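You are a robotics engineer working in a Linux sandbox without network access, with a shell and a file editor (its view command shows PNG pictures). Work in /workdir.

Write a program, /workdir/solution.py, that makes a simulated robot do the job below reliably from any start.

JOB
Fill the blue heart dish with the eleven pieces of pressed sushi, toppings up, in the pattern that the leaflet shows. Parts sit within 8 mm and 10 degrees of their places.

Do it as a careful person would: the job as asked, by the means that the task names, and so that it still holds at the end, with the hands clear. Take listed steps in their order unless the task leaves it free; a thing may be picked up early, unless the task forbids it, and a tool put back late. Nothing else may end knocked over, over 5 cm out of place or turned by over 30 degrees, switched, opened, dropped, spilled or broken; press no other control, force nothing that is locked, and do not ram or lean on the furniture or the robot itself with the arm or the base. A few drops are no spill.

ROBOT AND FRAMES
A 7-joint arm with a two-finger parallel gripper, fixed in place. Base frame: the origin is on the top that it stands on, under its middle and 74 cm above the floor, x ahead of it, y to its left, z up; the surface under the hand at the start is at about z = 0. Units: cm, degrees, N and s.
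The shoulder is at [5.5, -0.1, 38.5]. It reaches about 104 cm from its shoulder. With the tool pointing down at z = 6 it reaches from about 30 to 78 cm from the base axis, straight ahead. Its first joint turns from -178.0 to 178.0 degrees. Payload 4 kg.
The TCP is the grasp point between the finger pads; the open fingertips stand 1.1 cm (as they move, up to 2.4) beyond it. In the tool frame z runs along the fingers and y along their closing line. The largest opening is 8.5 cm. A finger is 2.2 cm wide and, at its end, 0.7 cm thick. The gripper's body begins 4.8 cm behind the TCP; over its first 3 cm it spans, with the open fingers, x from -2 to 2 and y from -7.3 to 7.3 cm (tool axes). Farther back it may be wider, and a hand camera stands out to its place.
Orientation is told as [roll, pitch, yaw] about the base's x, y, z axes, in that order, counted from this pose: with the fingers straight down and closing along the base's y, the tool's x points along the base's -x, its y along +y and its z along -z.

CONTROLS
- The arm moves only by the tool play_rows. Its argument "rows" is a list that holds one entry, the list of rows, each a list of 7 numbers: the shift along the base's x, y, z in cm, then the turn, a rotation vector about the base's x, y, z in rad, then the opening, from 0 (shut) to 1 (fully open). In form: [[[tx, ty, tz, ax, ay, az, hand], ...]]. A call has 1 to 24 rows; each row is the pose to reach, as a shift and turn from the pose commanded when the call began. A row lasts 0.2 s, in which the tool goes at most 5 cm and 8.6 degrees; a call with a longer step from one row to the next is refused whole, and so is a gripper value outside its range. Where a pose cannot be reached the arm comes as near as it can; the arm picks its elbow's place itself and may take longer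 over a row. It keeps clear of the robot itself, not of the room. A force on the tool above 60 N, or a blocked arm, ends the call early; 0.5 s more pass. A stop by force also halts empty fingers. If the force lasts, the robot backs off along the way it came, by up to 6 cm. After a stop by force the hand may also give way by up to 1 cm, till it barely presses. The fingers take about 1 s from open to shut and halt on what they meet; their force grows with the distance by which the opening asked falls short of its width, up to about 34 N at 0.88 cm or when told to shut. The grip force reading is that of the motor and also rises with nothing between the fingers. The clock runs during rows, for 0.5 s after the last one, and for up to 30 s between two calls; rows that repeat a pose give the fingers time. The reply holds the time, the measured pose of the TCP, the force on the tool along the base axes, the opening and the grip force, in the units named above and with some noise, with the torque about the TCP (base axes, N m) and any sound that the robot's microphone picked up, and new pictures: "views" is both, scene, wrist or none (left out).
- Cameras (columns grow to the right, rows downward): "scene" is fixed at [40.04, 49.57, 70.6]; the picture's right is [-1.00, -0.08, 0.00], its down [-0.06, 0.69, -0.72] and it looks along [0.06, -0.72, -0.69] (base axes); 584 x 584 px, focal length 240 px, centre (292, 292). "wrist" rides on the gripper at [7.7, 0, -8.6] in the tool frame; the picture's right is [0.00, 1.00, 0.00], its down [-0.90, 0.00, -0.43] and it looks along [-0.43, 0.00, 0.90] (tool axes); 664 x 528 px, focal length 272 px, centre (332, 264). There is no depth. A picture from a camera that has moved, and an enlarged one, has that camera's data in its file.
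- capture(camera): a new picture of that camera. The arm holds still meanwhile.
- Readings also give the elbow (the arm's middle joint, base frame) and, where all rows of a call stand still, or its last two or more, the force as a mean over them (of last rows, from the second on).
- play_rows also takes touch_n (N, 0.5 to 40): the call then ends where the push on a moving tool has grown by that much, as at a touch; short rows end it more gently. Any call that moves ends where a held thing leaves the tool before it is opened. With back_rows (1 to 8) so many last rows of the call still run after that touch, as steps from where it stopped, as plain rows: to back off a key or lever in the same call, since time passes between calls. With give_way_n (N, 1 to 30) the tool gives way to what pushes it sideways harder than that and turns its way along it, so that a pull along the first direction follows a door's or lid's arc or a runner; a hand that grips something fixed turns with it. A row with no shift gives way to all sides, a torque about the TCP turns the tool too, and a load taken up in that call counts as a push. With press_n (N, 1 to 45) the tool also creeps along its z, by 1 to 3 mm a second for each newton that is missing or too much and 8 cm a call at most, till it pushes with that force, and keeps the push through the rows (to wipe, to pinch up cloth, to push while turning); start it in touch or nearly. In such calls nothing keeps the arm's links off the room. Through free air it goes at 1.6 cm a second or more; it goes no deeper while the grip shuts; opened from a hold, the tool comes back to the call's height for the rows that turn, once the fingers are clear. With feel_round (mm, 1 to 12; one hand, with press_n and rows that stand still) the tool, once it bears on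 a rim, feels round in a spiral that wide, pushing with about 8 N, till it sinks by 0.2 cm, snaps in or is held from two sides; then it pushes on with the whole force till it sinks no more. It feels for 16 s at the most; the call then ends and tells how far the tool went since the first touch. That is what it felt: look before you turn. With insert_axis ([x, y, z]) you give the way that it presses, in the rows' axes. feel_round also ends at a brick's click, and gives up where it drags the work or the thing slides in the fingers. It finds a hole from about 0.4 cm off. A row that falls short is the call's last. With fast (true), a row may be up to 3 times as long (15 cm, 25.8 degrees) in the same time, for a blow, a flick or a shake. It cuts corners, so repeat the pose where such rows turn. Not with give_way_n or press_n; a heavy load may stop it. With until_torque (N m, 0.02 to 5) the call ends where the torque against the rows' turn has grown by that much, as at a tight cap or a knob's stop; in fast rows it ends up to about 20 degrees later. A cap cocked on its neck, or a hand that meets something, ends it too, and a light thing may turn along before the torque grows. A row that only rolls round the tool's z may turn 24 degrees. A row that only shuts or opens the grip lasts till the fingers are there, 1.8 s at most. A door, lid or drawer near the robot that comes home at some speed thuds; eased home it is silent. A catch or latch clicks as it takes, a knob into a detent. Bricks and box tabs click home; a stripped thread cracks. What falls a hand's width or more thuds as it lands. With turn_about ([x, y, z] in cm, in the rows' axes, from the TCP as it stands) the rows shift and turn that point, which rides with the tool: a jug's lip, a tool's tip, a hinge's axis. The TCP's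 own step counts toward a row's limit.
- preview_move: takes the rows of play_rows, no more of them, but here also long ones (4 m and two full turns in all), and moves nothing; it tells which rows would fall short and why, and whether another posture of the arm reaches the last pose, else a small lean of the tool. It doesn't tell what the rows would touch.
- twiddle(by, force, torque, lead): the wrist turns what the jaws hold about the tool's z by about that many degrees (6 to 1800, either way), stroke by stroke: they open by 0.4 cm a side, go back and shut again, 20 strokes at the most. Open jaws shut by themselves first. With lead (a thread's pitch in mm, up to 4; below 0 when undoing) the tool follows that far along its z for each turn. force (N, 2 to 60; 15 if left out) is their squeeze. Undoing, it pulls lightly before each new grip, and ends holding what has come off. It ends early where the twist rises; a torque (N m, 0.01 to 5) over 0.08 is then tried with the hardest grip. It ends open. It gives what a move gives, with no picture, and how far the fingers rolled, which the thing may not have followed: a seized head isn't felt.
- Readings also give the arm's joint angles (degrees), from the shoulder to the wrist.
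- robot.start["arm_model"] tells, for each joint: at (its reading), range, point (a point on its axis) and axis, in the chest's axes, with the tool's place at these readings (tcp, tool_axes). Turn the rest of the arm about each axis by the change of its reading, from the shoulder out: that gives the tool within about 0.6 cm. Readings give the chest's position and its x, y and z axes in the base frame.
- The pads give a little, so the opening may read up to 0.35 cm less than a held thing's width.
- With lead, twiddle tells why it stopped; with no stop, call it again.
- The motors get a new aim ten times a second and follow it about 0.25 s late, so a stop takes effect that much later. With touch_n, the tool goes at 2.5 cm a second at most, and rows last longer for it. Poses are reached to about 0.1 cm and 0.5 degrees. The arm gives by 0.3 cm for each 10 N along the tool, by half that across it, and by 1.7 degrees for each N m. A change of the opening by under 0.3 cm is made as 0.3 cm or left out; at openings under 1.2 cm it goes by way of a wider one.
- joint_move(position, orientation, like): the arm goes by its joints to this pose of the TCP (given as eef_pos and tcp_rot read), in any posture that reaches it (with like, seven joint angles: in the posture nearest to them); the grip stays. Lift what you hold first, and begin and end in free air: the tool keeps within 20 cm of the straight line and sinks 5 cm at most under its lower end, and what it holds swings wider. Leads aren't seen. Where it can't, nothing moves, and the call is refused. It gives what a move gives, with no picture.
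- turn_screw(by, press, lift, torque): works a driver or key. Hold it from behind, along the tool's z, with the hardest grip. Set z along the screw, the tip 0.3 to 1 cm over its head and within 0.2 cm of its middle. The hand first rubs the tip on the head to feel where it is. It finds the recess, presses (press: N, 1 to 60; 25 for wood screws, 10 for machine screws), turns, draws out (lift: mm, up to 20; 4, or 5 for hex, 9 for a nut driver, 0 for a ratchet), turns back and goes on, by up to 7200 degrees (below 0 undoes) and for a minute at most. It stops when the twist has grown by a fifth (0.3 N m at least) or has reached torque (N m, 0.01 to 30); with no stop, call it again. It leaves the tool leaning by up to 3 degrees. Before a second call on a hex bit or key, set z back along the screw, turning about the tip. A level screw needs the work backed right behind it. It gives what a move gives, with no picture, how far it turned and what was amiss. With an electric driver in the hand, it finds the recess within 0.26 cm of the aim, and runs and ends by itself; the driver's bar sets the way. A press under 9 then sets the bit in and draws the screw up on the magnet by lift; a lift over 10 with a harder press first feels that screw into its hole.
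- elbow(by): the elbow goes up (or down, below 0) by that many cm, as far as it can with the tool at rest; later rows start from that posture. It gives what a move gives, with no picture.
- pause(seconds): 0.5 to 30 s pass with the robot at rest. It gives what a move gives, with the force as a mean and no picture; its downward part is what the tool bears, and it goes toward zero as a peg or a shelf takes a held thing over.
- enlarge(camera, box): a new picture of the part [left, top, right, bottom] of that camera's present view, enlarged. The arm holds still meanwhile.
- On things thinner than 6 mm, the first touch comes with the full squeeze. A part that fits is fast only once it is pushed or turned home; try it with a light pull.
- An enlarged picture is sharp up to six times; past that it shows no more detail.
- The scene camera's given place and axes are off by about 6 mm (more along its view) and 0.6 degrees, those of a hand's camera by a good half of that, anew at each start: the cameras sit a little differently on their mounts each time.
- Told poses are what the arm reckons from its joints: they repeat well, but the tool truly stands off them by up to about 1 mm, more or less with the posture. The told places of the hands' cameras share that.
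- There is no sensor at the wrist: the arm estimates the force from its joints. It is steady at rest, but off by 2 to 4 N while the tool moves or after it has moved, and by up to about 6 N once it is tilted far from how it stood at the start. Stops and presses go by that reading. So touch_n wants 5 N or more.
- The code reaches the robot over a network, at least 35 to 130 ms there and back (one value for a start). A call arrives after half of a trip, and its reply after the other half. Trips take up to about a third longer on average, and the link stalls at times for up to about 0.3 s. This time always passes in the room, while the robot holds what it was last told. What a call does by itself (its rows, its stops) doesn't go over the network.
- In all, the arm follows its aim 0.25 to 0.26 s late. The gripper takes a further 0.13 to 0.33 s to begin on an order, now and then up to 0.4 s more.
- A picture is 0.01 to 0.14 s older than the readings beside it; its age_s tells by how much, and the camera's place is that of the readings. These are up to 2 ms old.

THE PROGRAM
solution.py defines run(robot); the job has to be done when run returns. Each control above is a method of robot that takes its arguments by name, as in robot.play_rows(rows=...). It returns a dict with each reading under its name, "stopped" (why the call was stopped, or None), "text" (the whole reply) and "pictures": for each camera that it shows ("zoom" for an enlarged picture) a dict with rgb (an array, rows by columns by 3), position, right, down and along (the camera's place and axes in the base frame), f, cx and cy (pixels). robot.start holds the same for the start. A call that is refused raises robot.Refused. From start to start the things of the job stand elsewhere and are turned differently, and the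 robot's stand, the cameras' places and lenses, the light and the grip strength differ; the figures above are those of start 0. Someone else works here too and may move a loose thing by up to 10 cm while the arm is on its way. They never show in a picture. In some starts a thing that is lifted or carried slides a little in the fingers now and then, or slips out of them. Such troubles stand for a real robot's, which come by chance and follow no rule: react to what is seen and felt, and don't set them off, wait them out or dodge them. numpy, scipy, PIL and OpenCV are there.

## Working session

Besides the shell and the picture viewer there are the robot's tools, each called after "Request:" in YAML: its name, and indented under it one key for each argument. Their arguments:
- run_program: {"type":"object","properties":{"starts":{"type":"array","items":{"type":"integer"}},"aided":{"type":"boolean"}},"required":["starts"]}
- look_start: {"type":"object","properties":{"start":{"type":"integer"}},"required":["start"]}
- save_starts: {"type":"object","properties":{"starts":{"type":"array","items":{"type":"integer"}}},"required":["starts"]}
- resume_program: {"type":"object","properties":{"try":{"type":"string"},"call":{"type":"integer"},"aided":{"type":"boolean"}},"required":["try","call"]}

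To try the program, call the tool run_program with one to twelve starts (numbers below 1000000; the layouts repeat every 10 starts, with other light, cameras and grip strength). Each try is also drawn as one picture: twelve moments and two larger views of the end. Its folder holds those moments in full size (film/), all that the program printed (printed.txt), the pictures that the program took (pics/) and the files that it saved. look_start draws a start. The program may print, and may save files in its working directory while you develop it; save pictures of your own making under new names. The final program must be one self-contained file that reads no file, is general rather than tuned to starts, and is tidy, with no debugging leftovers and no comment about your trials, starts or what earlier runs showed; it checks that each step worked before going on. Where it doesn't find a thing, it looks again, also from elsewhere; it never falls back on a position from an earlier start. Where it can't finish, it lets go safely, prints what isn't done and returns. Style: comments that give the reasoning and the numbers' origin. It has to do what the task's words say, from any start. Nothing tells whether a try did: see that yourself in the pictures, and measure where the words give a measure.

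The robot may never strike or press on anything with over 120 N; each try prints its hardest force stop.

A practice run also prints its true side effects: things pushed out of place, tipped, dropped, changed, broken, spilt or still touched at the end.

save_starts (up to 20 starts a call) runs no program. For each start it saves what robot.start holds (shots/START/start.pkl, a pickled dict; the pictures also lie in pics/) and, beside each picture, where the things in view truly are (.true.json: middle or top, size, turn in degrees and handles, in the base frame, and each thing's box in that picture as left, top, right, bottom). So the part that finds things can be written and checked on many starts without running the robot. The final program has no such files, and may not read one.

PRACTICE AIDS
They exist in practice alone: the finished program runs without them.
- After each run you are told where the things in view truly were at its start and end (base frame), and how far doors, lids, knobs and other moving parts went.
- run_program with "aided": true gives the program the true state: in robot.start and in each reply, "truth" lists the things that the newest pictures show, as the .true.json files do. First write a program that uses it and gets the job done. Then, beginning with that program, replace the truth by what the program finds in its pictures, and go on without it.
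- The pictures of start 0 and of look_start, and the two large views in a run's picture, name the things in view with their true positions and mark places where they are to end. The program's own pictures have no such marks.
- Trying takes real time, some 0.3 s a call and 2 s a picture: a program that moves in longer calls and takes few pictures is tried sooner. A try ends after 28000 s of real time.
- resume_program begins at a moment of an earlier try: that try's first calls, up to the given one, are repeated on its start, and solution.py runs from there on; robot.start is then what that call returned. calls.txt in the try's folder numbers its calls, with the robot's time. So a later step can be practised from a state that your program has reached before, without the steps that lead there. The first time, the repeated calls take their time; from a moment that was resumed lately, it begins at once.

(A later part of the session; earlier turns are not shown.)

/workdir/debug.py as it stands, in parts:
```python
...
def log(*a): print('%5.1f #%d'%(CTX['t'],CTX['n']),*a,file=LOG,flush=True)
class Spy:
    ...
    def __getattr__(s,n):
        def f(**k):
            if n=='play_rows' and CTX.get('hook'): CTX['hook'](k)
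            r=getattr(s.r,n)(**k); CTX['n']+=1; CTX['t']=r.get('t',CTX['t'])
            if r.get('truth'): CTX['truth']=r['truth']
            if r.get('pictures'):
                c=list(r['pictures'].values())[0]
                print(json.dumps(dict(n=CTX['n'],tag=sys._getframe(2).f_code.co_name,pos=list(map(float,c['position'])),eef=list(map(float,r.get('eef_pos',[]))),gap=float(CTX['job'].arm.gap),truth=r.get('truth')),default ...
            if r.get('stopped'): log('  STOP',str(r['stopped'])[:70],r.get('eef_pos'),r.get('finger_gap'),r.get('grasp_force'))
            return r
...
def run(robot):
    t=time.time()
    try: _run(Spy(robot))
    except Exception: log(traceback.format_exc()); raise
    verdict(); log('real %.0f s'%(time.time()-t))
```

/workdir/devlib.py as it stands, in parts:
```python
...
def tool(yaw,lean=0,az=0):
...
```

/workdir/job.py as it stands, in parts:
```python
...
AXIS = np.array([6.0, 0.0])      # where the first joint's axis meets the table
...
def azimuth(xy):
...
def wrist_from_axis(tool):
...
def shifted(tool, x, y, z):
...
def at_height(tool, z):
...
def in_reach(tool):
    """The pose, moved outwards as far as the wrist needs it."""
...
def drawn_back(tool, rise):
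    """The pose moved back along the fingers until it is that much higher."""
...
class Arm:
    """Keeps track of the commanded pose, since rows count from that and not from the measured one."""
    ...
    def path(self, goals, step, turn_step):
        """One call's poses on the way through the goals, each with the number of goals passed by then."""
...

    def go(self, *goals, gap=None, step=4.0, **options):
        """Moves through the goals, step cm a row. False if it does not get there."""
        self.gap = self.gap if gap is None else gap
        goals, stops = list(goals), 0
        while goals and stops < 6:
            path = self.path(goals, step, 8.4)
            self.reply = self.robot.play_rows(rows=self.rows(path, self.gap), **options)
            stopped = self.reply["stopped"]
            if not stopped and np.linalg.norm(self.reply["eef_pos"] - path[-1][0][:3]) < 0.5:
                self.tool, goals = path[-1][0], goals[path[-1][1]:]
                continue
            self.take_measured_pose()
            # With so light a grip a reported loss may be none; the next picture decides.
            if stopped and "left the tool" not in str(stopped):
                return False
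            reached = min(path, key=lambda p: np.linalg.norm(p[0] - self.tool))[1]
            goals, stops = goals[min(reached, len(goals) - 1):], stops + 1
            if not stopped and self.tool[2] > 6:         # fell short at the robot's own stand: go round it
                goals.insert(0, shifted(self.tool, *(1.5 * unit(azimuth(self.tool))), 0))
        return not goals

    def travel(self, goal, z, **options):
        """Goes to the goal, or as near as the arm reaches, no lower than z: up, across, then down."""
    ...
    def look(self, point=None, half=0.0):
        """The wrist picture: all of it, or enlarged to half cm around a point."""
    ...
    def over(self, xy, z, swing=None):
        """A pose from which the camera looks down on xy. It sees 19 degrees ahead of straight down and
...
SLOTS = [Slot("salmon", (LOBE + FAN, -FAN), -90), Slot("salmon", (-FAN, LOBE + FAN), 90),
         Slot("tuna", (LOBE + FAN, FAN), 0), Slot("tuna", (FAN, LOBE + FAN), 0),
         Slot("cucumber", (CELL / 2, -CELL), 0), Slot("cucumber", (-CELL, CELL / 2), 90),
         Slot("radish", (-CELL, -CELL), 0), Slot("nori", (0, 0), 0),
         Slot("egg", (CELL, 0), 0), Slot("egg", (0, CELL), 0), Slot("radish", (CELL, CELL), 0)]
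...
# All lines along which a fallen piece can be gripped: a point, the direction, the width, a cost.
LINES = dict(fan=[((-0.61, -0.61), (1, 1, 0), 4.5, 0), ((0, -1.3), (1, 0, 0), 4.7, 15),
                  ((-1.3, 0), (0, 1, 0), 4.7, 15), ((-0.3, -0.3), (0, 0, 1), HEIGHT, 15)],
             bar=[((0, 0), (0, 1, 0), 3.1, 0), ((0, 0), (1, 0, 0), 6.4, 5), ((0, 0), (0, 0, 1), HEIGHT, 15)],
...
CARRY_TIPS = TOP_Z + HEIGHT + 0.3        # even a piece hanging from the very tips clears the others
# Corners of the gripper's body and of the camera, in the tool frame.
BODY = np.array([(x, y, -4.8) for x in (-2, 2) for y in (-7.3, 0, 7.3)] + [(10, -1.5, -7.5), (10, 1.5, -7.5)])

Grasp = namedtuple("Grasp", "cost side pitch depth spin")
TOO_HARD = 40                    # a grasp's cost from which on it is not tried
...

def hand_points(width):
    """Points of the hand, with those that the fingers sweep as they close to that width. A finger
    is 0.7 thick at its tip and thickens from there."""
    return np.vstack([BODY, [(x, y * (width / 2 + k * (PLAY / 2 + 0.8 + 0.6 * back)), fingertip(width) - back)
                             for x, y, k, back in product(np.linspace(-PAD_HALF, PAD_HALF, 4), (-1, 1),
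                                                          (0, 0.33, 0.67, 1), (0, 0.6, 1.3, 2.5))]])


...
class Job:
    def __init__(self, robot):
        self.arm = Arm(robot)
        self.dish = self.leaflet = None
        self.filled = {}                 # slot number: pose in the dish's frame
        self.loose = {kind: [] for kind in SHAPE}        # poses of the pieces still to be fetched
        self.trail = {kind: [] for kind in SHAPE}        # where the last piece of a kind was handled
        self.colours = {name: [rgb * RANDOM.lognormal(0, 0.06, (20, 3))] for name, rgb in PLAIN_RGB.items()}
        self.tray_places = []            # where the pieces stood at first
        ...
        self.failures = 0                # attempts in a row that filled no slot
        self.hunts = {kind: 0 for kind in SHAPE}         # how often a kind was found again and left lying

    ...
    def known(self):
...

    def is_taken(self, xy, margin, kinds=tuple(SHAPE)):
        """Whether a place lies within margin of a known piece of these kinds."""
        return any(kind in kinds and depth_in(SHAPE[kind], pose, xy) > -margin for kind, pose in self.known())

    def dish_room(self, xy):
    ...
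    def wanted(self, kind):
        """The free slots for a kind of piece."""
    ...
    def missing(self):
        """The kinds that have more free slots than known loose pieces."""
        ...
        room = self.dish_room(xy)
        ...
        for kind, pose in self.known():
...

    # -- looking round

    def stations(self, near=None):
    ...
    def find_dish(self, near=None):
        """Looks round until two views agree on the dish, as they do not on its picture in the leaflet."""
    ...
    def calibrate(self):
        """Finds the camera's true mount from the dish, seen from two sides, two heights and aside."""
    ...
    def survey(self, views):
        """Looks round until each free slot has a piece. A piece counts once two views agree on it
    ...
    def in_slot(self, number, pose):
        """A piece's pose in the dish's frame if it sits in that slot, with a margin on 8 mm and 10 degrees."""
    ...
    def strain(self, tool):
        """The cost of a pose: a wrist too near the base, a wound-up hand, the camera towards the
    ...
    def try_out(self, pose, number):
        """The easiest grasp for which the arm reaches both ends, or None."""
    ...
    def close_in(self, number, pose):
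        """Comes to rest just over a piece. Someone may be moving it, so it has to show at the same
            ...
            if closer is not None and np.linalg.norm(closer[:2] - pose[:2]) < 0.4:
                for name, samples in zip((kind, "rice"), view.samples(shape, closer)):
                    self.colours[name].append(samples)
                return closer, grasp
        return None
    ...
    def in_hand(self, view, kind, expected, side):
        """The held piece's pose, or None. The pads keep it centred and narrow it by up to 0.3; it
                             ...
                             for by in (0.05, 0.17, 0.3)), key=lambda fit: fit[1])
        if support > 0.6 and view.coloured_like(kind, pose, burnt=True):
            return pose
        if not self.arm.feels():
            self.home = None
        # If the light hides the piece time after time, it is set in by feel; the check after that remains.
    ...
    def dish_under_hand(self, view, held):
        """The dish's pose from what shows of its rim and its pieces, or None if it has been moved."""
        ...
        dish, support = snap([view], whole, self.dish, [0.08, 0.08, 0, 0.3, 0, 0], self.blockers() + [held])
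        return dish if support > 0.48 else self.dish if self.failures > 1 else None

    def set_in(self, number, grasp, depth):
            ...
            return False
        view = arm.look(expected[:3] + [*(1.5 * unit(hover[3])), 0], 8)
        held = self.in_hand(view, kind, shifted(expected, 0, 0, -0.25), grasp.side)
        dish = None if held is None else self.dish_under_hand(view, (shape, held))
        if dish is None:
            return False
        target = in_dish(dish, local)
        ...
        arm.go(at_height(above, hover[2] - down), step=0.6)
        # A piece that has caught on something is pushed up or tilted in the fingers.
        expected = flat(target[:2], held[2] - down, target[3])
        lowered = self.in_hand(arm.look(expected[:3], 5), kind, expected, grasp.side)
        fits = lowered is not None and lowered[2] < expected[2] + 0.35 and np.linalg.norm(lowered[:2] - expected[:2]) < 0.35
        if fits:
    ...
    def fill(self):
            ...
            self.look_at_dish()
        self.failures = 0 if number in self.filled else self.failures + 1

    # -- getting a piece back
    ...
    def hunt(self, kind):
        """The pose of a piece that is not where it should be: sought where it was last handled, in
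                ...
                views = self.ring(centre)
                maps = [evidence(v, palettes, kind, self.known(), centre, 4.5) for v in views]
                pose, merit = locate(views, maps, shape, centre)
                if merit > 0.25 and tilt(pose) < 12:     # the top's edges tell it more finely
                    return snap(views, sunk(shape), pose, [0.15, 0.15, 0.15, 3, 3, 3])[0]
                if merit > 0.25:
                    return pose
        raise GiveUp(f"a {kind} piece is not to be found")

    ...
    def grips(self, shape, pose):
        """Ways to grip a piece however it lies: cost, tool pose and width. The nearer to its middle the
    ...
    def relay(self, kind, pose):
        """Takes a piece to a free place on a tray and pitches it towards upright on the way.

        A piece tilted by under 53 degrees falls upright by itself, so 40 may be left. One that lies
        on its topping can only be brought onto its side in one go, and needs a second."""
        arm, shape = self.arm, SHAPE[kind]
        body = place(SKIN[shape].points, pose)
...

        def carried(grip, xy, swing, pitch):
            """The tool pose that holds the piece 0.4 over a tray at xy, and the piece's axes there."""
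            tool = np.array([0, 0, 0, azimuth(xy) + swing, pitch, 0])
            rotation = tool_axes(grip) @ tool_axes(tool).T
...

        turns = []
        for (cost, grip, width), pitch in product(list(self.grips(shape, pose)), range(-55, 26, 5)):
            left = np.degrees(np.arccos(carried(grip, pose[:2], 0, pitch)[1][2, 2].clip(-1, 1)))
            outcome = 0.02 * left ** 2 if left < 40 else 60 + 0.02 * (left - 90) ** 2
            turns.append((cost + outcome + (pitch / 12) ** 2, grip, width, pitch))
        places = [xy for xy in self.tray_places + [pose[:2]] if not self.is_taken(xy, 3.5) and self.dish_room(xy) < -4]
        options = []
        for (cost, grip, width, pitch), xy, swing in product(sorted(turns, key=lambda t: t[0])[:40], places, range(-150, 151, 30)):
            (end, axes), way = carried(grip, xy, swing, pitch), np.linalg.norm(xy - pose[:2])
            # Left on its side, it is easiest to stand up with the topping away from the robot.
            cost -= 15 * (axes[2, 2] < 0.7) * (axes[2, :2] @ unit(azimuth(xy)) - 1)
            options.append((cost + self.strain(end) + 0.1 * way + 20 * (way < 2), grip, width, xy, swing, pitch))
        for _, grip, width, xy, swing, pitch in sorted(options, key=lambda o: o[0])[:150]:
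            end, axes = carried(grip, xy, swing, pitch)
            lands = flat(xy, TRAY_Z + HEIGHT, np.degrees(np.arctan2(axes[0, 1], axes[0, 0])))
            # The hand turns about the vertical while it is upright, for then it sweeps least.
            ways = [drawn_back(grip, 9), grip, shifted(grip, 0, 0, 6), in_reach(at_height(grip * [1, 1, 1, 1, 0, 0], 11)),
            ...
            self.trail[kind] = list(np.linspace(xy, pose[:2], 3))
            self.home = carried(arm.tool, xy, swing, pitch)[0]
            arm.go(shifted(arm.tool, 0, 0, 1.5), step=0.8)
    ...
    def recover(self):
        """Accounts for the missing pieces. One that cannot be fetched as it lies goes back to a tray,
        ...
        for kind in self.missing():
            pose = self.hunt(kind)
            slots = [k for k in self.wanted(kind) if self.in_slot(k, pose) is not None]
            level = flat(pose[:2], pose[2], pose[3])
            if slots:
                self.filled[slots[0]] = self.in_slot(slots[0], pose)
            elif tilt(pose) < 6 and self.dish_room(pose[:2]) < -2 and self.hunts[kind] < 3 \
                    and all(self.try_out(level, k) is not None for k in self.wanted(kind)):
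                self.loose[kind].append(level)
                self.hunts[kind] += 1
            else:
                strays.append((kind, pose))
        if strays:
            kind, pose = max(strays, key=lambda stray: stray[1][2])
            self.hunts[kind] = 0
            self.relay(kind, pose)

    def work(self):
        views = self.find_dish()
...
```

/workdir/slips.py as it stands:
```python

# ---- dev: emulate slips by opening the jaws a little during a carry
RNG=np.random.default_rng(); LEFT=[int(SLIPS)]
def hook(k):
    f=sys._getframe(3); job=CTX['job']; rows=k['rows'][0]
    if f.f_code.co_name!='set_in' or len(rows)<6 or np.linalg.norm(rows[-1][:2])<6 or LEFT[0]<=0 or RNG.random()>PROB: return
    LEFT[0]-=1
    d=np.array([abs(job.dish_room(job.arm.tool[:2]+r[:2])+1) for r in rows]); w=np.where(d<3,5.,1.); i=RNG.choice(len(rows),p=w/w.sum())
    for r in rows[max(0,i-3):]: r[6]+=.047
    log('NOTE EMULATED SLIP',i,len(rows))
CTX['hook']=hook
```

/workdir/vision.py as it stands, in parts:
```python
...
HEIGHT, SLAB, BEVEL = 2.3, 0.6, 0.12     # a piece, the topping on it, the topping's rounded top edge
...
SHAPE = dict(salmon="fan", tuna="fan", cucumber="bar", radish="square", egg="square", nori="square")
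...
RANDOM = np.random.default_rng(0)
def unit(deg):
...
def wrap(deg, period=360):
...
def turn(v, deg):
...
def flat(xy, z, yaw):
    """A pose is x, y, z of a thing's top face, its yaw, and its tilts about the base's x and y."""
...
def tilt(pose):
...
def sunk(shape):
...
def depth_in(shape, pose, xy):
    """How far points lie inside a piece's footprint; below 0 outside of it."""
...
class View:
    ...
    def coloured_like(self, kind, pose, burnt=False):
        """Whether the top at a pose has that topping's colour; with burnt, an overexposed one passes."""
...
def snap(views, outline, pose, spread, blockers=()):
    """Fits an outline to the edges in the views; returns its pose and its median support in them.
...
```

```bash
cd /workdir && cp job.py job_v2.py && python3 - <<'E'
s=open('job.py').read()
def R(a,b):
    global s
    assert s.count(a)==1,(s.count(a),a)
    s=s.replace(a,b)
R('''                self.tool, goals = path[-1][0], goals[path[-1][1]:]
                continue
''','''                self.tool, goals = path[-1][0], goals[path[-1][1]:]
                self.mind_elbow()
                continue
''')
R('''    def go(self, *goals''','''    def mind_elbow(self):
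        """Left to itself the elbow wanders sideways, towards the walls; in free air it is put back on top."""
        aside = turn(self.reply["elbow"][:2] - AXIS, -azimuth(AXIS + wrist_from_axis(self.tool)))[1]
        if abs(aside) > 12 and self.tool[2] > 6:
            self.robot.elbow(by=25)

    def go(self, *goals''')
R('''LINES = dict(fan=[((-0.61, -0.61), (1, 1, 0), 4.5, 0), ((0, -1.3), (1, 0, 0), 4.7, 15),
                  ((-1.3, 0), (0, 1, 0), 4.7, 15), ((-0.3, -0.3), (0, 0, 1), HEIGHT, 15)],''',
'''# Taken by a side and the end of its arc, a fan hangs lopsided and tends to swing: a last resort.
LINES = dict(fan=[((-0.61, -0.61), (1, 1, 0), 4.5, 0), ((-0.3, -0.3), (1, -1, 0), 6.3, 8), ((-0.3, -0.3), (0, 0, 1), HEIGHT, 15),
                  ((0, -1.3), (1, 0, 0), 4.7, 60), ((-1.3, 0), (0, 1, 0), 4.7, 60)],''')
R('''for x in (-2, 2) for y in (-7.3, 0, 7.3)]''','''for x in (-2, 0, 2) for y in (-7.3, -4.5, 0, 4.5, 7.3)]''')
R('''# Corners of the gripper's body''','''# Points of the gripper's body''')
R('''        self.hunts = {kind: 0 for kind in SHAPE}         # how often a kind was found again and left lying''',
'''        self.hunts = {kind: 0 for kind in SHAPE}         # searches for a kind since it last filled a slot''')
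R('''    def is_taken(self, xy, margin, kinds=tuple(SHAPE)):
        """Whether a place lies within margin of a known piece of these kinds."""
        return any(kind in kinds and depth_in(SHAPE[kind], pose, xy) > -margin for kind, pose in self.known())
''','''    def is_taken(self, xy, margin):
        """Whether a place lies within margin of a known piece."""
        return any(depth_in(SHAPE[kind], pose, xy) > -margin for kind, pose in self.known())
''')
R('''    # -- looking round
''','''    def learn_colours(self, view, kind, pose):
        for name, samples in zip((kind, "rice"), view.samples(SHAPE[kind], pose)):
            self.colours[name].append(samples)

    # -- looking round
''')
R('''                for name, samples in zip((kind, "rice"), view.samples(shape, closer)):
                    self.colours[name].append(samples)
''','''                self.learn_colours(view, kind, closer)
''')
R('''        if support > 0.6 and view.coloured_like(kind, pose, burnt=True):
            return pose
''','''        if support > 0.6 and view.coloured_like(kind, pose, burnt=True):
            self.learn_colours(view, kind, pose)
            return pose
''')
R('''        return dish if support > 0.48 else self.dish if self.failures > 1 else None
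''','''        # Fingers and shadows cost some support, but a dish that stands elsewhere gets under 0.3.
        return dish if support > 0.4 else self.dish if self.failures > 1 else None

    def measure(self, kind, expected, side):
        """The held piece's pose and the dish's, from one picture; None if either is not where it should be."""
        view = self.arm.look(expected[:3] + [*(1.5 * unit(self.arm.tool[3])), 0], 8)
        held = self.in_hand(view, kind, expected, side)
        dish = None if held is None else self.dish_under_hand(view, (SHAPE[kind], held))
        return (None, None) if dish is None else (held, dish)
''')
R('''        view = arm.look(expected[:3] + [*(1.5 * unit(hover[3])), 0], 8)
        held = self.in_hand(view, kind, shifted(expected, 0, 0, -0.25), grasp.side)
        dish = None if held is None else self.dish_under_hand(view, (shape, held))
        if dish is None:
''','''        held, dish = self.measure(kind, shifted(expected, 0, 0, -0.25), grasp.side)
        if held is None:
''')
R('''        # A piece that has caught on something is pushed up or tilted in the fingers.
''','''        # A piece that has caught on something is pushed up or tilted in the fingers, and the dish
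        # may have been moved even now.
''')
R('''        lowered = self.in_hand(arm.look(expected[:3], 5), kind, expected, grasp.side)
''','''        lowered, _ = self.measure(kind, expected, grasp.side)
''')
R('''        self.failures = 0 if number in self.filled else self.failures + 1
''','''        self.failures += 1
        if number in self.filled:
            self.failures = self.hunts[SLOTS[number].kind] = 0
''')
R('''self.known(), centre, 4.5) for v in views]''','''self.known(), centre, 6) for v in views]''')
R('''                if merit > 0.25 and tilt(pose) < 12:     # the top's edges tell it more finely
                    return snap(views, sunk(shape), pose, [0.15, 0.15, 0.15, 3, 3, 3])[0]
                if merit > 0.25:
                    return pose
''','''                if merit > 0.3:          # whether it lies level, the edges of its top tell more finely
                    level, support = snap(views, sunk(shape), flat(pose[:2], pose[2], pose[3]), [0.15, 0.15, 0.15, 3, 0, 0])
                    return level if tilt(pose) < 20 and support > 0.65 else pose
''')
R('''        A piece tilted by under 53 degrees falls upright by itself, so 40 may be left. One that lies
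        on its topping can only be brought onto its side in one go, and needs a second."""
''','''        Gripped by its faces it is rolled instead. What has failed before should not come up again
        and again, so the more searches the piece has needed, the more chance has a say."""
''')
R('''Takes a piece to a free place on a tray and pitches it towards upright on the way.''','''Takes a piece to a free place on a tray and leans it towards upright on the way.''')
R('''        def carried(grip, xy, swing, pitch):''','''        def carried(grip, xy, swing, lean):''')
R('''azimuth(xy) + swing, pitch, 0])''','''azimuth(xy) + swing, *lean])''')
a=s.index('        turns = []\n'); b=s.index('            lands = flat(xy')
s=s[:a]+'''        turns = []
        for cost, grip, width in self.grips(shape, pose):
            cost += RANDOM.exponential(6 * (self.hunts[kind] - 1))
            for lean in LEANS:
                left = np.degrees(np.arccos(carried(grip, pose[:2], 0, lean)[1][2, 2].clip(-1, 1)))
                turns.append((cost + tilt_cost(left) + (np.hypot(*lean) / 12) ** 2, grip, width, lean))
        places = [xy for xy in self.tray_places + [pose[:2]] if not self.is_taken(xy, 3.5) and self.dish_room(xy) < -4]
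        options = []
        for (cost, grip, width, lean), xy, swing in product(sorted(turns, key=lambda t: t[0])[:60], places, range(-150, 151, 30)):
            (end, axes), way = carried(grip, xy, swing, lean), np.linalg.norm(xy - pose[:2])
            # Left on its side, it is easiest to stand up with the topping away from the robot.
            cost -= 15 * (axes[2, 2] < 0.6) * (axes[2, :2] @ unit(azimuth(xy)) - 1)
            options.append((cost + self.strain(end) + 0.1 * way + 20 * (way < 2), grip, width, xy, swing, lean))
        for _, grip, width, xy, swing, lean in sorted(options, key=lambda o: o[0])[:300]:
            end, axes = carried(grip, xy, swing, lean)
'''+s[b:]
R('''carried(arm.tool, xy, swing, pitch)[0]''','''carried(arm.tool, xy, swing, lean)[0]''')
R('''def hand_points(width):''','''def tilt_cost(angle):
    """What it costs to let a piece go at that tilt. Under 53 degrees it falls upright by itself. One
    that lies on its topping can only be brought onto its side in one go, and needs a second."""
    return 0.02 * angle ** 2 if angle < 48 else 100 + 0.02 * (angle - 90) ** 2


def hand_points(width):''')
R('''Grasp = namedtuple(''','''LEANS = [(pitch, 0) for pitch in range(-55, 26, 5)] + [(0, -45), (0, 45)]        # pitch and roll at which to let a stray go

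Grasp = namedtuple(''')
a=s.index('            pose = self.hunt(kind)\n'); b=s.index('    def work(self)')
s=s[:a]+'''            pose = self.hunt(kind)
            self.hunts[kind] += 1
            slots = [k for k in self.wanted(kind) if self.in_slot(k, pose) is not None]
            if slots:
                self.filled[slots[0]] = self.in_slot(slots[0], pose)
            # If fetching it from where it lies keeps failing, every third time it is moved.
            elif tilt(pose) == 0 and self.dish_room(pose[:2]) < -2 and self.hunts[kind] % 3 \\
                    and all(self.try_out(pose, k) is not None for k in self.wanted(kind)):
                self.loose[kind].append(pose)
            else:
                strays.append((kind, pose))
        if strays:
            self.relay(*max(strays, key=lambda stray: stray[1][2]))

'''+s[b:]
open('job.py','w').write(s)

d=open('debug.py').read()
d=d.replace("            if r.get('truth'): CTX","""            if n=='elbow': log('  elbow',CTX.get('j'),'->',np.array(r['joint angles']).round())
            if isinstance(r,dict) and 'joint angles' in r:
                CTX['j']=np.array(r['joint angles']).round(); CTX['jm']=np.maximum(CTX.get('jm',0),abs(CTX['j']))
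            if r.get('truth'): CTX""")
d=d.replace("r=getattr(s.r,n)(**k); CTX['n']+=1;","r=getattr(s.r,n)(**k); CTX['n']+=1;")
d=d.replace("log('real %.0f s'%(time.time()-t))","log('real %.0f s'%(time.time()-t),CTX['jm'])")
open('debug.py','w').write(d)
E
cat > tumble.py <<'E'

# ---- dev: lay pieces on their sides or toppings, then let the program stand them up
_tc=tilt_cost
def work(self):
    global tilt_cost
    views=self.find_dish(); self.calibrate(); self.survey(views)
    for kind,idx,targets in PLAN[int(abs(self.arm.robot.start['eef_pos'][0])*100)%len(PLAN)]:
        pose=self.loose[kind].pop(idx%len(self.loose[kind]))
        n=self.wanted(kind)[0]; f=self.close_in(n,pose)
        if f is None: continue
        pose=f[0]; self.hunts[kind]=1
        for i,tg in enumerate(targets):
            if i: pose=self.hunt(kind)
            tilt_cost=lambda a:0.05*(a-tg)**2
            log('NOTE TUMBLE',kind,tg); self.relay(kind,pose); tilt_cost=_tc
        self.hunts[kind]=0
        for _ in range(6):
            if self.missing(): self.recover()
        log('NOTE TUMBLE RESULT',kind,'missing',self.missing(),'hunts',self.hunts[kind])
        if self.missing(): return
Job.work=work
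E
cat > build.sh <<'E'
cd /workdir
if [ "$1" = dev ]; then cat vision.py job.py debug.py > solution.py
elif [ "$1" = slips ]; then (cat vision.py job.py debug.py; echo "SLIPS=$2; PROB=$3"; cat slips.py) > solution.py
elif [ "$1" = tumble ]; then (cat vision.py job.py debug.py; echo "PLAN=$2"; cat tumble.py) > solution.py
else cat vision.py job.py | grep -v 'self\.dbg' > solution.py; fi
python3 -c "import ast;ast.parse(open('solution.py').read())"
E
cat t12.py | head -40; grep -n "preview_move\|CTX\['t'\]" debug.py | head
```

```text
exec(open('st.py').read())
class FR:
    start=dict(eef_pos=[35,0,32],tcp_rot=[0,0,0]); start['joint angles']=[0]*7
class Stop(Exception): pass
C=cases(); rng=np.random.default_rng(1); cache={}
for ci,c in enumerate(C):
    job=Job(FR()); job.dish=c['dish']; t=c['t']; kind=c['kind']; shape=SHAPE[kind]
    if c['run'] not in cache:
        col={n:[np.array([r])] for n,r in PLAIN_RGB.items()}; pl=[]
        for r in c['all']:
            if r['tag']!='close_in' or 'zoom' not in r['file']: continue
            T=[t for t in r['truth'] if t['name'].split()[0] in SHAPE]
            v=view(r,c['mount']); tcp=v.eye-CAMERA_AT@CAMERA_AXES.T@v.axes
            o=min(T,key=lambda t:np.linalg.norm(np.array(t['centre'][:2])-tcp[:2])); k=o['name'].split()[0]; pl.append(np.array(o['centre'][:2]))
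            p,q=snap([v],OUTLINE[SHAPE[k]],tpose(o),[.15,.15,.25,3,0,0])
            for n,s in zip((k,'rice'),v.samples(SHAPE[k],p)): col[n].append(s)
        cache[c['run']]=col,pl,find_leaflet([view(r,c['mount']) for r in c['all'][:14] if r['tag']=='stations'])
        print('leaflet',cache[c['run']][2])
    job.colours,job.tray_places,job.leaflet=cache[c['run']]
    job.known=lambda c=c:c['known']
    job.wanted=lambda k:[i for i,s in enumerate(SLOTS) if s.kind==k][:1]
    pal={n:palette(s) for n,s in job.colours.items()}
    V=[view(r,c['mount']) for r in c['recs']]; centre=np.array([*(t['centre'][:2]+rng.normal(0,.8,2)),2.7])
    p,s=locate(V,[evidence(v,pal,kind,c['known'],centre,4.5) for v in V],shape,centre)
    pal0={n:palette([np.array([r])]) for n,r in PLAIN_RGB.items()}
    p0,s0=locate(V,[evidence(v,pal0,kind,c['known'],centre,4.5) for v in V],shape,centre)
    def reaches(w,g): print('   grip',w[1],'swing %d'%(w[1][3]-azimuth(w[1])),'end',w[-1],'swing %d'%(w[-1][3]-azimuth(w[-1])),'w',g-1); raise Stop
    job.arm.reaches=reaches; t0=time.time()
    print(ci,kind,'merit %.2f (plain %.2f tilt %d)'%(s,s0,tilt(p0)),'tilt %d/%d'%(tilt(p),t['tilt']),t['centre'])
    try: job.relay(kind,p)
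    except Stop: pass
    except GiveUp as e: print('   GIVEUP',e)
    if time.time()-t0>5: print('   slow %.0f'%(time.time()-t0))
8:def log(*a): print('%5.1f #%d'%(CTX['t'],CTX['n']),*a,file=LOG,flush=True)
14:            r=getattr(s.r,n)(**k); CTX['n']+=1; CTX['t']=r.get('t',CTX['t'])
```

```bash
cd /workdir && sed -i 's/((-0.3, -0.3), (1, -1, 0), 6.3, 8)/((0, 0), (1, -1, 0), 6.3, 8)/' job.py && sed -i 's/ ; / ; /' build.sh && bash build.sh tumble "[[('tuna',0,[90]),('egg',0,[90]),('cucumber',0,[90]),('salmon',0,[90,180]),('radish',0,[90,180])]]"; grep -n "def spy\|spy(Job,'dish_under\|spy(Job,'in_hand" debug.py
```

```text
36:def spy(cls,name,show):
79:spy(Job,'in_hand',ih)
80:spy(Job,'dish_under_hand',lambda s,a,r,sn:('MOVED' if r is None else '',(sn[-1][1]-sn[-1][0])[[0,1,3]],'q%.2f'%sn[-1][2]))
```

Request:
run_program:
  starts: [3,6]
  aided: true

```text
start 3: the program ran to its end; ended at 93 s after 46 calls; force stops 2, the hardest at 60 N; side effects: none; picture: runs/031_start3/film.png
truly, at the start (base frame, cm): heart dish middle [34.4, -5.0, 1.1], turned -141.0 degrees; salmon sushi fan middle [55.7, 4.5, 1.6], turned -130.0 degrees; salmon sushi fan middle [14.3, -16.1, 1.6], turned -54.0 degrees; tuna sushi fan middle [18.2, -34.7, 1.6], turned -134.0 degrees; tuna sushi fan middle [53.7, 23.3, 1.6], turned -45.0 degrees; cucumber sushi bar middle [50.8, 11.6, 1.6], turned -136.0 degrees; cucumber sushi bar middle [8.1, -24.7, 1.6], turned -48.0 degrees; radish sushi square middle [63.6, 11.5, 1.6], turned -132.0 degrees; radish sushi square middle [25.4, -27.3, 1.6], turned -140.0 degrees; egg sushi square middle [45.4, 17.0, 1.6], turned -150.0 degrees; egg sushi square middle [19.4, -22.1, 1.6], turned -122.0 degrees;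 nori sushi square middle [58.8, 17.7, 1.6], turned -137.0 degrees; sushi heart leaflet middle [58.6, -20.4, 13.3], turned -136.0 degrees; brown sushi tray middle [16.1, -25.2, 0.7], turned -134.0 degrees
truly, at the end (base frame, cm): heart dish middle [34.4, -5.0, 1.1], turned -141.0 degrees; salmon sushi fan middle [55.7, 4.5, 1.6], turned -130.0 degrees; salmon sushi fan middle [14.3, -16.1, 1.6], turned -54.0 degrees; tuna sushi fan middle [19.0, -34.1, 1.6], turned 87.0 degrees; tuna sushi fan middle [53.7, 23.3, 1.6], turned -45.0 degrees; cucumber sushi bar middle [50.8, 11.6, 1.6], turned -136.0 degrees; cucumber sushi bar middle [8.1, -24.7, 1.6], turned -48.0 degrees; radish sushi square middle [63.6, 11.5, 1.6], turned -132.0 degrees; radish sushi square middle [25.4, -27.3, 1.6], turned -140.0 degrees; egg sushi square middle [45.4, 17.0, 1.6], turned -150.0 degrees; egg sushi square middle [19.4, -22.1, 1.6], turned -122.0 degrees; nori sushi square middle [58.8, 17.7, 1.6], turned -137.0 degrees; brown sushi tray middle [16.1, -25.2, 0.7], turned -134.0 degrees
Stopped: the arm is stopped on its way (stopped in row 2: the force on the tool passed its limit at 60 N (the readings are from after the stop); the commanded pose is now the measured one)
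Not in place: salmon, salmon, tuna, tuna, cucumber, cucumber, radish, nori, egg, egg, radish

start 6: the program ran to its end; ended at 965 s after 574 calls; force stops 1, the hardest at 60 N; side effects: none; picture: runs/031_start6/film.png
truly, at the start (base frame, cm): heart dish middle [32.7, -5.2, 1.1], turned -131.0 degrees; salmon sushi fan middle [57.1, 4.4, 1.6], turned -127.0 degrees; salmon sushi fan middle [15.0, -16.1, 1.6], turned -56.0 degrees; tuna sushi fan middle [18.1, -34.8, 1.6], turned -136.0 degrees; tuna sushi fan middle [54.1, 23.0, 1.6], turned -42.0 degrees; cucumber sushi bar middle [51.9, 11.2, 1.6], turned -133.0 degrees; cucumber sushi bar middle [8.4, -24.4, 1.6], turned -50.0 degrees; radish sushi square middle [64.6, 11.7, 1.6], turned -129.0 degrees; radish sushi square middle [25.6, -27.7, 1.6], turned -142.0 degrees; egg sushi square middle [46.1, 16.3, 1.6], turned -147.0 degrees; egg sushi square middle [19.8, -22.3, 1.6], turned -124.0 degrees; nori sushi square middle [59.5, 17.6, 1.6], turned -134.0 degrees; sushi heart leaflet middle [56.7, -21.2, 13.3], turned -136.0 degrees; brown sushi tray middle [16.3, -25.2, 0.7], turned -136.0 degrees
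truly, at the end (base frame, cm): heart dish middle [32.7, -5.2, 1.1], turned -131.0 degrees; salmon sushi fan middle [57.1, 4.4, 1.6], turned -127.0 degrees; salmon sushi fan middle [25.3, -26.8, 1.5], turned 37.0 degrees; tuna sushi fan middle [16.6, -35.5, 1.6], turned 97.0 degrees; tuna sushi fan middle [54.1, 23.0, 1.6], turned -42.0 degrees; cucumber sushi bar middle [51.9, 11.2, 1.6], turned -133.0 degrees; cucumber sushi bar middle [8.5, -24.8, 1.6], turned -52.0 degrees; radish sushi square middle [64.6, 11.7, 1.6], turned -129.0 degrees; radish sushi square middle [27.3, -31.3, 2.0], turned -71.0 degrees; egg sushi square middle [46.1, 16.3, 1.6], turned -147.0 degrees; egg sushi square middle [19.3, -23.3, 1.6], turned 82.0 degrees; nori sushi square middle [59.5, 17.6, 1.6], turned -134.0 degrees; brown sushi tray middle [16.3, -25.2, 0.7], turned -136.0 degrees; sushi heart leaflet middle [56.7, -21.2, 13.3], turned -136.0 degrees
Not in place: salmon, salmon, tuna, tuna, cucumber, cucumber, radish, nori, egg, egg, radish
```

```bash
cd /workdir && for d in runs/031_*; do echo == $d; grep -E "NOTE|elbow|STOP|Error|File|real" $d/log.txt | grep -v -E "relay NOTE|hunt NOTE" | sed -E 's/NOTE //; s/  +/ /g; s/stopped in row//' | cut -c1-150; cat $d/printed.txt | head -3| cut -c1-200; done
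```

```text
== runs/031_start3
 29.8 #18 elbow [-62. 44. -58. 130. 62. 42. 36.] -> [-25. 28. -4. 132. 5. 20. 94.]
 55.3 #26 TUMBLE tuna 90
 64.7 #29 elbow [-66. 48. 45. 116. -56. 66. -3.] -> [-80. 42. 23. 115. -45. 53. -14.]
 73.0 #35 relay pick True [ 17.46 -33.92 3.05 -178.9 30. 0. ] gap 4.40 -> 4.44 1.0 N
 83.4 #38 STOP  17: the arm was blocked (hand on something outside); th [15.48, -38.1, 10.64] 4.44 0.5
 83.4 #38 set_down [ 17.74 -35.76 4.92 49.63 -55. 0. ]
 84.5 #39 STOP  3: the arm was blocked (forearm on something outside); [15.57, -37.67, 10.94] 4.44 0.6
 85.7 #40 STOP  3: the arm was blocked (forearm on something outside); [16.13, -37.24, 10.51] 4.44 0.4
 88.7 #42 elbow [-113. 66. -36. 87. 7. 66. 133.] -> [-102. 60. -15. 87. -12. 67. 150.]
 89.7 #43 STOP  2: the force on the tool passed its limit at 60 N (the [15.97, -37.42, 11.14] 5.44 0.1
 91.3 #44 STOP  6: the arm was blocked; the commanded pose is now the m [15.97, -37.4, 27.02] 8.52 0.1
 92.2 #45 STOP  2: the force on the tool passed its limit at 60 N (the [16.07, -37.22, 28.07] 8.52 0.0
 93.0 #46 real 123 s [113. 66. 58. 138. 88. 87. 150.]
Stopped: the arm is stopped on its way (stopped in row 2: the force on the tool passed its limit at 60 N (the readings are from after the stop); the commanded pose is now the measured one)
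Not in place: salmon, salmon, tuna, tuna, cucumber, cucumber, radish, nori, egg, egg, radish
== runs/031_start6
 27.5 #18 elbow [-64. 44. -60. 134. 65. 42. 31.] -> [-36. 29. -18. 135. 25. 20. 73.]
 54.6 #26 TUMBLE tuna 90
 70.3 #34 relay pick True [ 17.21 -34. 3.07 -181.69 30. 0. ] gap 4.40 -> 4.43 0.0 N
 80.5 #37 STOP  16: the arm was blocked (forearm on something outside); [15.09, -38.6, 10.38] 4.43 0.0
 80.5 #37 set_down [ 17.46 -36.02 5.08 48.99 -50. 0. ]
 81.5 #38 STOP  3: the arm was blocked (forearm on something outside); [15.07, -38.31, 10.53] 4.43 0.0
 82.7 #39 STOP  3: the arm was blocked; the commanded pose is now the m [15.62, -37.78, 9.92] 4.43 0.0
 85.8 #41 elbow [-114. 65. -36. 88. 8. 64. 133.] -> [-100. 60. -12. 89. -14. 65. 152.]
 86.8 #42 STOP  3: the arm was blocked (forearm on something outside); [15.46, -37.28, 11.07] 5.43 0.0
 88.7 #43 STOP  6: the force on the tool passed its limit at 60 N (the [15.5, -37.17, 30.49] 8.53 0.0
105.0 #55 locate [ 16.19 -36.69 2.7 ] merit 0.92 tilt 1 tuna s [16.6, -35.5, 1.6] err [-0.1 -0.1 -0.19] tilt 0
105.0 #57 TUMBLE RESULT tuna missing [] hunts 1
118.7 #62 TUMBLE egg 90
129.2 #69 relay pick True [ 20.55 -22.95 3.25 -35.11 30. 0. ] gap 3.00 -> 3.05 0.4 N
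138.2 #72 elbow [-98. 53. -45. 120. 43. 42. 116.] -> [-72. 42. -6. 121. -4. 32. 162.]
139.6 #73 set_down [ 19.87 -23.76 3.64 91.62 -50. 0. ]
162.7 #89 locate [ 19.95 -22.45 2.7 ] merit 0.67 tilt 89 egg su [19.8, -22.3, 2.0] err [-0.06 -0.04 -0.17] tilt 90
179.3 #96 relay pick True [ 19.77 -23.12 3.18 -87.86 30. -0.06] gap 3.00 -> 3.08 1.0 N
185.5 #98 set_down [ 18.69 -23.48 3.34 0.4 -45. 0. ]
199.7 #104 elbow [ -0. 53. 121. 125. 137. -90. -32.] -> [ 27. 8. 102. 125. 170. -57. -87.]
203.6 #107 elbow [ 32. 21. 77. 114. 156. -63. -57.] -> [ 21. 14. 59. 114. 165. -59. -68.]
207.8 #110 elbow [-23. 34. 62. 93. 149. -72. -57.] -> [-52. 24. 14. 93. 174. -64. -81.]
215.1 #115 elbow [ -5. 75. 143. 127. 138. -118. -175.] -> [ -5. 75. 142. 127. 138. -117. -175.]
220.4 #123 locate [ 20.09 -23.32 2.7 ] merit 0.85 tilt 3 egg su [19.8, -23.4, 1.6] err [-0.11 -0.12 -0.16] tilt 0
220.4 #125 TUMBLE RESULT egg missing [] hunts 2
235.6 #128 elbow [-27. 70. 94. 137. 112. -75. -66.] -> [ -58. 30. 27. 136. 155. -23. -121.]
236.9 #131 TUMBLE cucumber 90
242.1 #134 elbow [ -44. 52. 38. 108. 161. -57. -139.] -> [ -55. 48. 20. 108. 175. -54. -154.]
248.8 #139 relay pick True [ 8.98 -25.18 3.21 -50.28 30. 0. ] gap 3.00 -> 3.08 0.9 N
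256.5 #142 STOP  3: the arm was blocked; the commanded pose is now the m [6.02, -30.15, 10.17] 3.05 0.0
256.5 #142 set_down [ 7.81 -25.8 5.1 65.6 -55. 0. ]
257.5 #143 STOP  3: the arm was blocked (hand on something outside); the [6.17, -29.86, 10.43] 3.05 0.1
258.7 #144 STOP  3: the arm was blocked (hand on something outside); the [6.77, -29.28, 10.19] 3.05 0.1
261.0 #146 STOP  3: the arm was blocked (hand on something outside); the [6.97, -28.61, 10.95] 4.05 0.1
268.9 #148 elbow [-17. 43. 119. 127. 143. -79. -13.] -> [ 11. 11. 114. 127. 168. -58. -55.]
274.1 #151 elbow [ 16. 24. 90. 118. 153. -64. -50.] -> [-16. 7. 39. 117. 174. -57. -78.]
282.2 #156 elbow [ -1. 25. 113. 127. 154. -65. -139.] -> [ 19. 10. 118. 127. 170. -57. -162.]
285.9 #159 elbow [ -30. 76. 142. 127. 138. -118. -176.] -> [ -30. 75. 142. 127. 138. -117. -176.]
292.1 #167 locate [ 7.5 -24.24 2.7 ] merit 0.98 tilt 8 cucumb [8.5, -24.8, 1.6] err [-0.14 -0.15 -0.24] tilt 0
292.1 #172 TUMBLE RESULT cucumber missing [] hunts 1
311.0 #176 elbow [ -7. 65. 95. 130. 115. -76. -50.] -> [ -42. 26. 24. 129. 165. -29. -108.]
314.5 #180 TUMBLE radish 90
326.5 #187 relay pick True [ 24.41 -28.61 3.15 39.27 -45. 0. ] gap 3.00 -> 3.08 1.3 N
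335.0 #190 elbow [ -30. 54. 45. 128. 135. -47. -130.] -> [ -50. 46. 15. 127. 162. -35. -161.]
335.0 #190 set_down [ 15.24 -16.83 4.44 -61.19 25. 0. ]
338.3 #192 STOP  4: the force on the tool changed by as much as was aske [15.39, -17.23, 5.23] 3.08 0.9
344.7 #196 elbow [ 24. 26. 113. 127. 154. -66. -138.] -> [ 40. 12. 115. 127. 168. -58. -159.]
350.4 #199 elbow [ 63. 18. 101. 124. 160. -61. -56.] -> [ 66. 8. 96. 124. 170. -57. -69.]
354.5 #202 elbow [ -9. 31. 83. 110. 148. -69. -48.] -> [-31. 15. 42. 109. 169. -60. -74.]
359.5 #205 elbow [ 28. 20. 112. 127. 159. -63. -146.] -> [ 54. 6. 125. 127. 174. -57. -167.]
373.8 #219 elbow [ -58. 76. 139. 124. 134. -118. -176.] -> [ -58. 76. 139. 124. 134. -118. -176.]
373.8 #220 locate [ 14.7 -16.16 2.7 ] merit 0.62 tilt 94 radish [15.2, -17.0, 4.3] err [-0.16 0.14 -0.06] tilt 90
373.8 #220 TUMBLE radish 180
393.3 #226 elbow [ 0. 65. 95. 134. 132. -74. -73.] -> [ -31. 27. 28. 133. 174. -42. -136.]
397.3 #229 elbow [ 10. 40. 46. 138. 163. -29. -102.] -> [ 8. 39. 42. 138. 168. -28. -109.]
399.9 #231 elbow [ -3. 50. 34. 142. 150. -12. -91.] -> [ -5. 49. 31. 142. 159. -11. -101.]
405.0 #235 relay pick True [ 15.7 -16.63 5.7 27.93 25. 4.06] gap 2.20 -> 2.24 0.7 N
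412.8 #238 set_down [ 24.37 -27.83 4.06 -84.92 0. 45. ]
425.1 #244 elbow [ 11. 48. 122. 127. 141. -84. -135.] -> [ 33. 18. 112. 127. 160. -61. -171.]
444.8 #261 elbow [ 1. 53. 125. 127. 139. -90. -105.] -> [ 41. 9. 117. 127. 170. -58. -162.]
450.3 #266 locate [ 14.66 -17.63 2.7 ] merit 0.85 tilt 0 salmon [14.9, -16.0, 1.6] err [-0.05 -0.02 -0.18] tilt 0
460.1 #268 elbow [ -2. 21. 74. 113. 158. -63. -54.] -> [-15. 14. 53. 113. 168. -59. -66.]
471.7 #275 elbow [ 7. 25. 83. 114. 152. -66. -145.] -> [ -35. 10. 23. 113. 175. -58. -174.]
476.7 #278 elbow [ -2. 74. 142. 127. 138. -116. -175.] -> [ -2. 74. 142. 127. 138. -116. -175.]
482.3 #286 locate [ 27.37 -28.83 2.7 ] merit 0.78 tilt 93 radish [27.1, -28.6, 2.0] err [ 0.1 -0.16 -0.18] tilt 90
495.8 #289 elbow [ -28. 78. 93. 141. 114. -89. -114.] -> [ -52. 38. 36. 141. 128. -34. -147.]
502.3 #294 relay pick True [ 13.9 -16.3 3.13 -101.2 15. 0. ] gap 4.40 -> 4.43 0.6 N
507.3 #297 elbow [ -36. 49. 36. 118. 130. -41. -157.] -> [ -43. 46. 24. 118. 140. -35. -166.]
507.3 #297 set_down [ 25.16 -28.01 3.8 -84.92 10. 0. ]
509.6 #299 STOP  3: the force on the tool changed by as much as was aske [25.29, -28.35, 5.63] 4.43 0.4
515.5 #303 elbow [ 11. 40. 104. 118. 140. -77. -157.] -> [ 13. 25. 90. 117. 152. -66. -174.]
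525.1 #313 elbow [ -5. 75. 143. 127. 138. -117. -175.] -> [ -5. 75. 143. 127. 138. -117. -175.]
530.6 #316 elbow [ 4. 53. 117. 121. 134. -90. -111.] -> [ 12. 10. 81. 121. 168. -58. -162.]
535.4 #321 locate [ 23.08 -26.86 2.7 ] merit 0.68 tilt 91 salmon [23.3, -25.2, 2.8] err [ 0.01 -0.15 -0.28] tilt 90
555.3 #329 elbow [ 6. 22. 80. 115. 156. -63. -150.] -> [ -21. 11. 39. 114. 172. -58. -170.]
559.6 #332 elbow [ -2. 75. 142. 127. 138. -117. -176.] -> [ -2. 75. 142. 127. 138. -117. -176.]
564.4 #340 locate [ 27.27 -28.88 2.7 ] merit 0.72 tilt 95 radish [27.1, -28.7, 2.0] err [ 0.09 -0.11 -0.11] tilt 90
576.0 #343 elbow [ -35. 75. 78. 99. 118. -102. -147.] -> [ -57. 50. 27. 98. 147. -70. -175.]
578.6 #345 elbow [ -50. 58. 35. 105. 135. -65. -164.] -> [ -56. 56. 25. 104. 142. -60. -170.]
583.8 #349 relay pick True [ 23.02 -27.06 4.7 -97.47 30. 1.66] gap 2.20 -> 2.27 1.1 N
591.3 #352 elbow [ 38. 75. 61. 132. 127. -22. -150.] -> [ 33. 68. 52. 132. 152. -15. -174.]
591.3 #352 set_down [ 26.23 -25.79 5.53 -24.92 0. -45. ]
593.9 #354 elbow [ 27. 72. 49. 132. 143. -8. -166.] -> [ 26. 71. 47. 132. 151. -8. -174.]
600.7 #358 elbow [ 38. 71. 59. 132. 138. -20. -160.] -> [ 35. 68. 54. 132. 152. -17. -174.]
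605.6 #360 elbow [ 10. 26. 91. 118. 152. -66. -123.] -> [ -5. 10. 60. 117. 169. -58. -146.]
615.6 #367 elbow [ -2. 24. 74. 111. 154. -64. -150.] -> [ -24. 14. 39. 110. 169. -59. -168.]
619.5 #370 elbow [ -3. 74. 142. 127. 138. -116. -176.] -> [ -4. 74. 141. 127. 138. -116. -176.]
624.4 #378 locate [ 27.9 -31.66 2.7 ] merit 0.26 tilt 103 radish [27.3, -31.2, 2.0] err [-0.55 0.94 -0.43] tilt 90
637.5 #387 elbow [ -4. 75. 143. 127. 138. -118. -175.] -> [ -4. 75. 143. 127. 138. -118. -175.]
643.4 #390 elbow [ 3. 55. 114. 117. 132. -92. -113.] -> [ -3. 11. 62. 117. 168. -58. -165.]
648.2 #395 locate [ 25.46 -27.97 2.7 ] merit 0.86 tilt 4 salmon [24.3, -26.0, 1.6] err [-0.01 -0.14 -0.32] tilt 0
668.3 #405 elbow [ -4. 74. 142. 127. 138. -116. -176.] -> [ -4. 74. 142. 127. 138. -116. -176.]
673.9 #413 locate [ 27.53 -31.3 2.7 ] merit 0.68 tilt 92 radish [27.3, -31.2, 2.0] err [ 0.03 -0. -0.11] tilt 90
689.3 #416 elbow [-14. 75. 91. 142. 93. -86. -43.] -> [-59. 34. 8. 141. 83. -12. -38.]
695.7 #421 relay pick True [ 24.12 -25.99 2.55 -18.25 -10. 0. ] gap 6.20 -> 6.24 0.5 N
700.0 #423 set_down [ 25.09 -27.21 3.2 -54.92 -5. 0. ]
712.9 #431 elbow [-72. 40. -70. 94. 39. 75. 57.] -> [-55. 26. -34. 95. 16. 64. 78.]
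722.5 #440 locate [ 27.76 -31.8 2.7 ] merit 0.11 tilt 172 radish [27.3, -31.2, 2.0] err [-0.75 -0.33 -0.54] tilt 90
741.2 #450 locate [ 24.37 -27.87 2.7 ] merit 0.84 tilt 4 salmon [23.5, -25.7, 1.6] err [-0.02 -0.19 -0.25] tilt 0
762.8 #462 locate [ 27.55 -31.4 2.7 ] merit 0.70 tilt 93 radish [27.3, -31.2, 2.0] err [ 0.04 -0.02 -0.05] tilt 90
780.2 #469 relay pick True [ 23.39 -25.73 2.63 -199.01 5. 0. ] gap 6.20 -> 6.24 1.1 N
785.8 #471 set_down [ 25.53 -28.33 2.96 -84.92 5. 0. ]
788.2 #473 STOP  4: the force on the tool changed by as much as was aske [25.66, -28.63, 4.34] 6.21 0.0
806.3 #487 locate [ 27.6 -31.42 2.7 ] merit 0.09 tilt 107 radish [27.3, -31.2, 2.0] err [-0.4 -0.73 0.78] tilt 90
824.6 #497 locate [ 22.54 -27.44 2.7 ] merit 0.80 tilt 6 salmon [22.2, -25.3, 1.6] err [-0.01 -0.29 -0.25] tilt 0
848.4 #509 locate [ 26.99 -31.43 2.7 ] merit 0.65 tilt 92 radish [27.3, -31.2, 2.0] err [ 0.04 -0.07 -0.07] tilt 90
864.7 #516 relay pick True [ 22.25 -25.45 2.6 -17.85 5. 0. ] gap 6.20 -> 6.24 0.8 N
868.9 #518 set_down [ 25.4 -27.27 2.96 -84.92 5. 0. ]
871.4 #520 STOP  4: the force on the tool changed by as much as was aske [25.43, -27.36, 4.28] 6.24 0.6
889.1 #534 locate [ 27.64 -31.53 2.7 ] merit 0.09 tilt 107 radish [27.3, -31.2, 2.0] err [-0.45 -0.77 0.72] tilt 90
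909.6 #544 locate [ 22.69 -27.67 2.7 ] merit 0.81 tilt 6 salmon [21.9, -25.6, 1.5] err [ 0. -0.21 -0.18] tilt 0
932.5 #556 locate [ 26.95 -31.39 2.7 ] merit 0.66 tilt 92 radish [27.3, -31.2, 2.0] err [ 0.05 -0.04 -0.05] tilt 90
954.3 #567 relay pick True [ 21.96 -25.67 2.49 -14.99 5. 0. ] gap 6.15 -> 6.16 0.8 N
958.7 #569 set_down [ 25.4 -27.27 2.96 -84.92 5. 0. ]
963.9 #573 TUMBLE RESULT radish missing ['salmon', 'radish'] hunts 6
964.9 #574 real 1262 s [120. 78. 143. 144. 176. 118. 176.]
Not in place: salmon, salmon, tuna, tuna, cucumber, cucumber, radish, nori, egg, egg, radish
```

```bash
cd /workdir && grep -E "hunt NOTE salmon" runs/031_start6/log.txt | cut -c1-150; cat > exp2.py <<'E'

def run(robot):
    np.set_printoptions(precision=0,suppress=True,linewidth=200)
    arm=Arm(robot); F=open('log.txt','w')
    def show(tag):
        r=arm.reply; w=wrist_from_axis(arm.tool); e=np.array(r['elbow']); n=turn(w/np.linalg.norm(w),90)
        print(tag,r['t'],arm.tool,np.array(r['joint angles']),'side %.0f'%((e[:2]-AXIS)@n),'off %.2f'%np.linalg.norm(r['eef_pos']-arm.tool[:3]),r.get('stopped'),file=F,flush=True)
    def T(*a): return np.array(a,float)
    def jm(t):
        try:
            arm.reply=robot.joint_move(position=list(t[:3]),orientation=[0,0,wrap(t[3]+180)],like=[-azimuth(t)*SG,25,0,125,0,30,t[3]-azimuth(t)]); arm.tool=t; show('  jm'); print('    ',arm.reply['tcp_rot'],arm.reply['text'].split('chest axes')[1][60:],file=F)
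        except robot.Refused as e: print('refused',e,file=F)
    SG=-1; U=5
    arm.travel(arm.over(np.array([28.,-12]),32,0),32); show('start')
    for rep in range(4):
        grip,end=T(19.77,-23.12,3.18+U,-87.86,30,0),T(18.69,-23.48,3.34+U,0.4,-45,0)
        if rep==3: end=T(56,5,3.3+U,6,-50,0)
        ways=[drawn_back(grip,9),grip,shifted(grip,0,0,6),in_reach(at_height(grip*[1,1,1,1,0,0],11+U)),in_reach(at_height(end*[1,1,1,1,0,0],11+U)),drawn_back(end,4.5),end]
        arm.travel(ways[0],14+U); show('w0')
        arm.go(*ways[1:],step=3); show('end'); arm.go(drawn_back(end,5)); show('back')
        if rep==0:
            arm.go(at_height(arm.tool,32)); show('rise'); arm.go(arm.over(np.array([28.,-12]),32)); show('high'); jm(arm.tool*1)
        elif rep==1:
            jm(T(*(AXIS+32*unit(azimuth(end))),20,azimuth(end),0,0))
        else:
            arm.go(ways[4]); show('upright'); jm(arm.tool*1)
        arm.travel(arm.over(np.array([28.,-12]),32,0),32); show('high')
E
cat vision.py job.py exp2.py > solution.py
```

```text
450.3 #266 hunt NOTE salmon [ 14.83 -16.05   2.7  -56.2    0.     0.  ] tilt 0 ['0.86']
535.4 #321 hunt NOTE salmon [ 22.17 -25.2    2.49  -7.79 -11.92 -90.88] tilt 91 ['0.29']
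648.2 #395 hunt NOTE salmon [ 24.28 -26.04   2.69 116.75   0.     0.  ] tilt 0 ['0.86']
741.2 #450 hunt NOTE salmon [ 23.48 -25.76   2.77 115.99   0.     0.  ] tilt 0 ['0.83']
824.6 #497 hunt NOTE salmon [ 22.16 -25.43   2.73 117.15   0.     0.  ] tilt 0 ['0.84']
909.6 #544 hunt NOTE salmon [ 21.88 -25.65   2.63 120.01   0.     0.  ] tilt 0 ['0.86']
```

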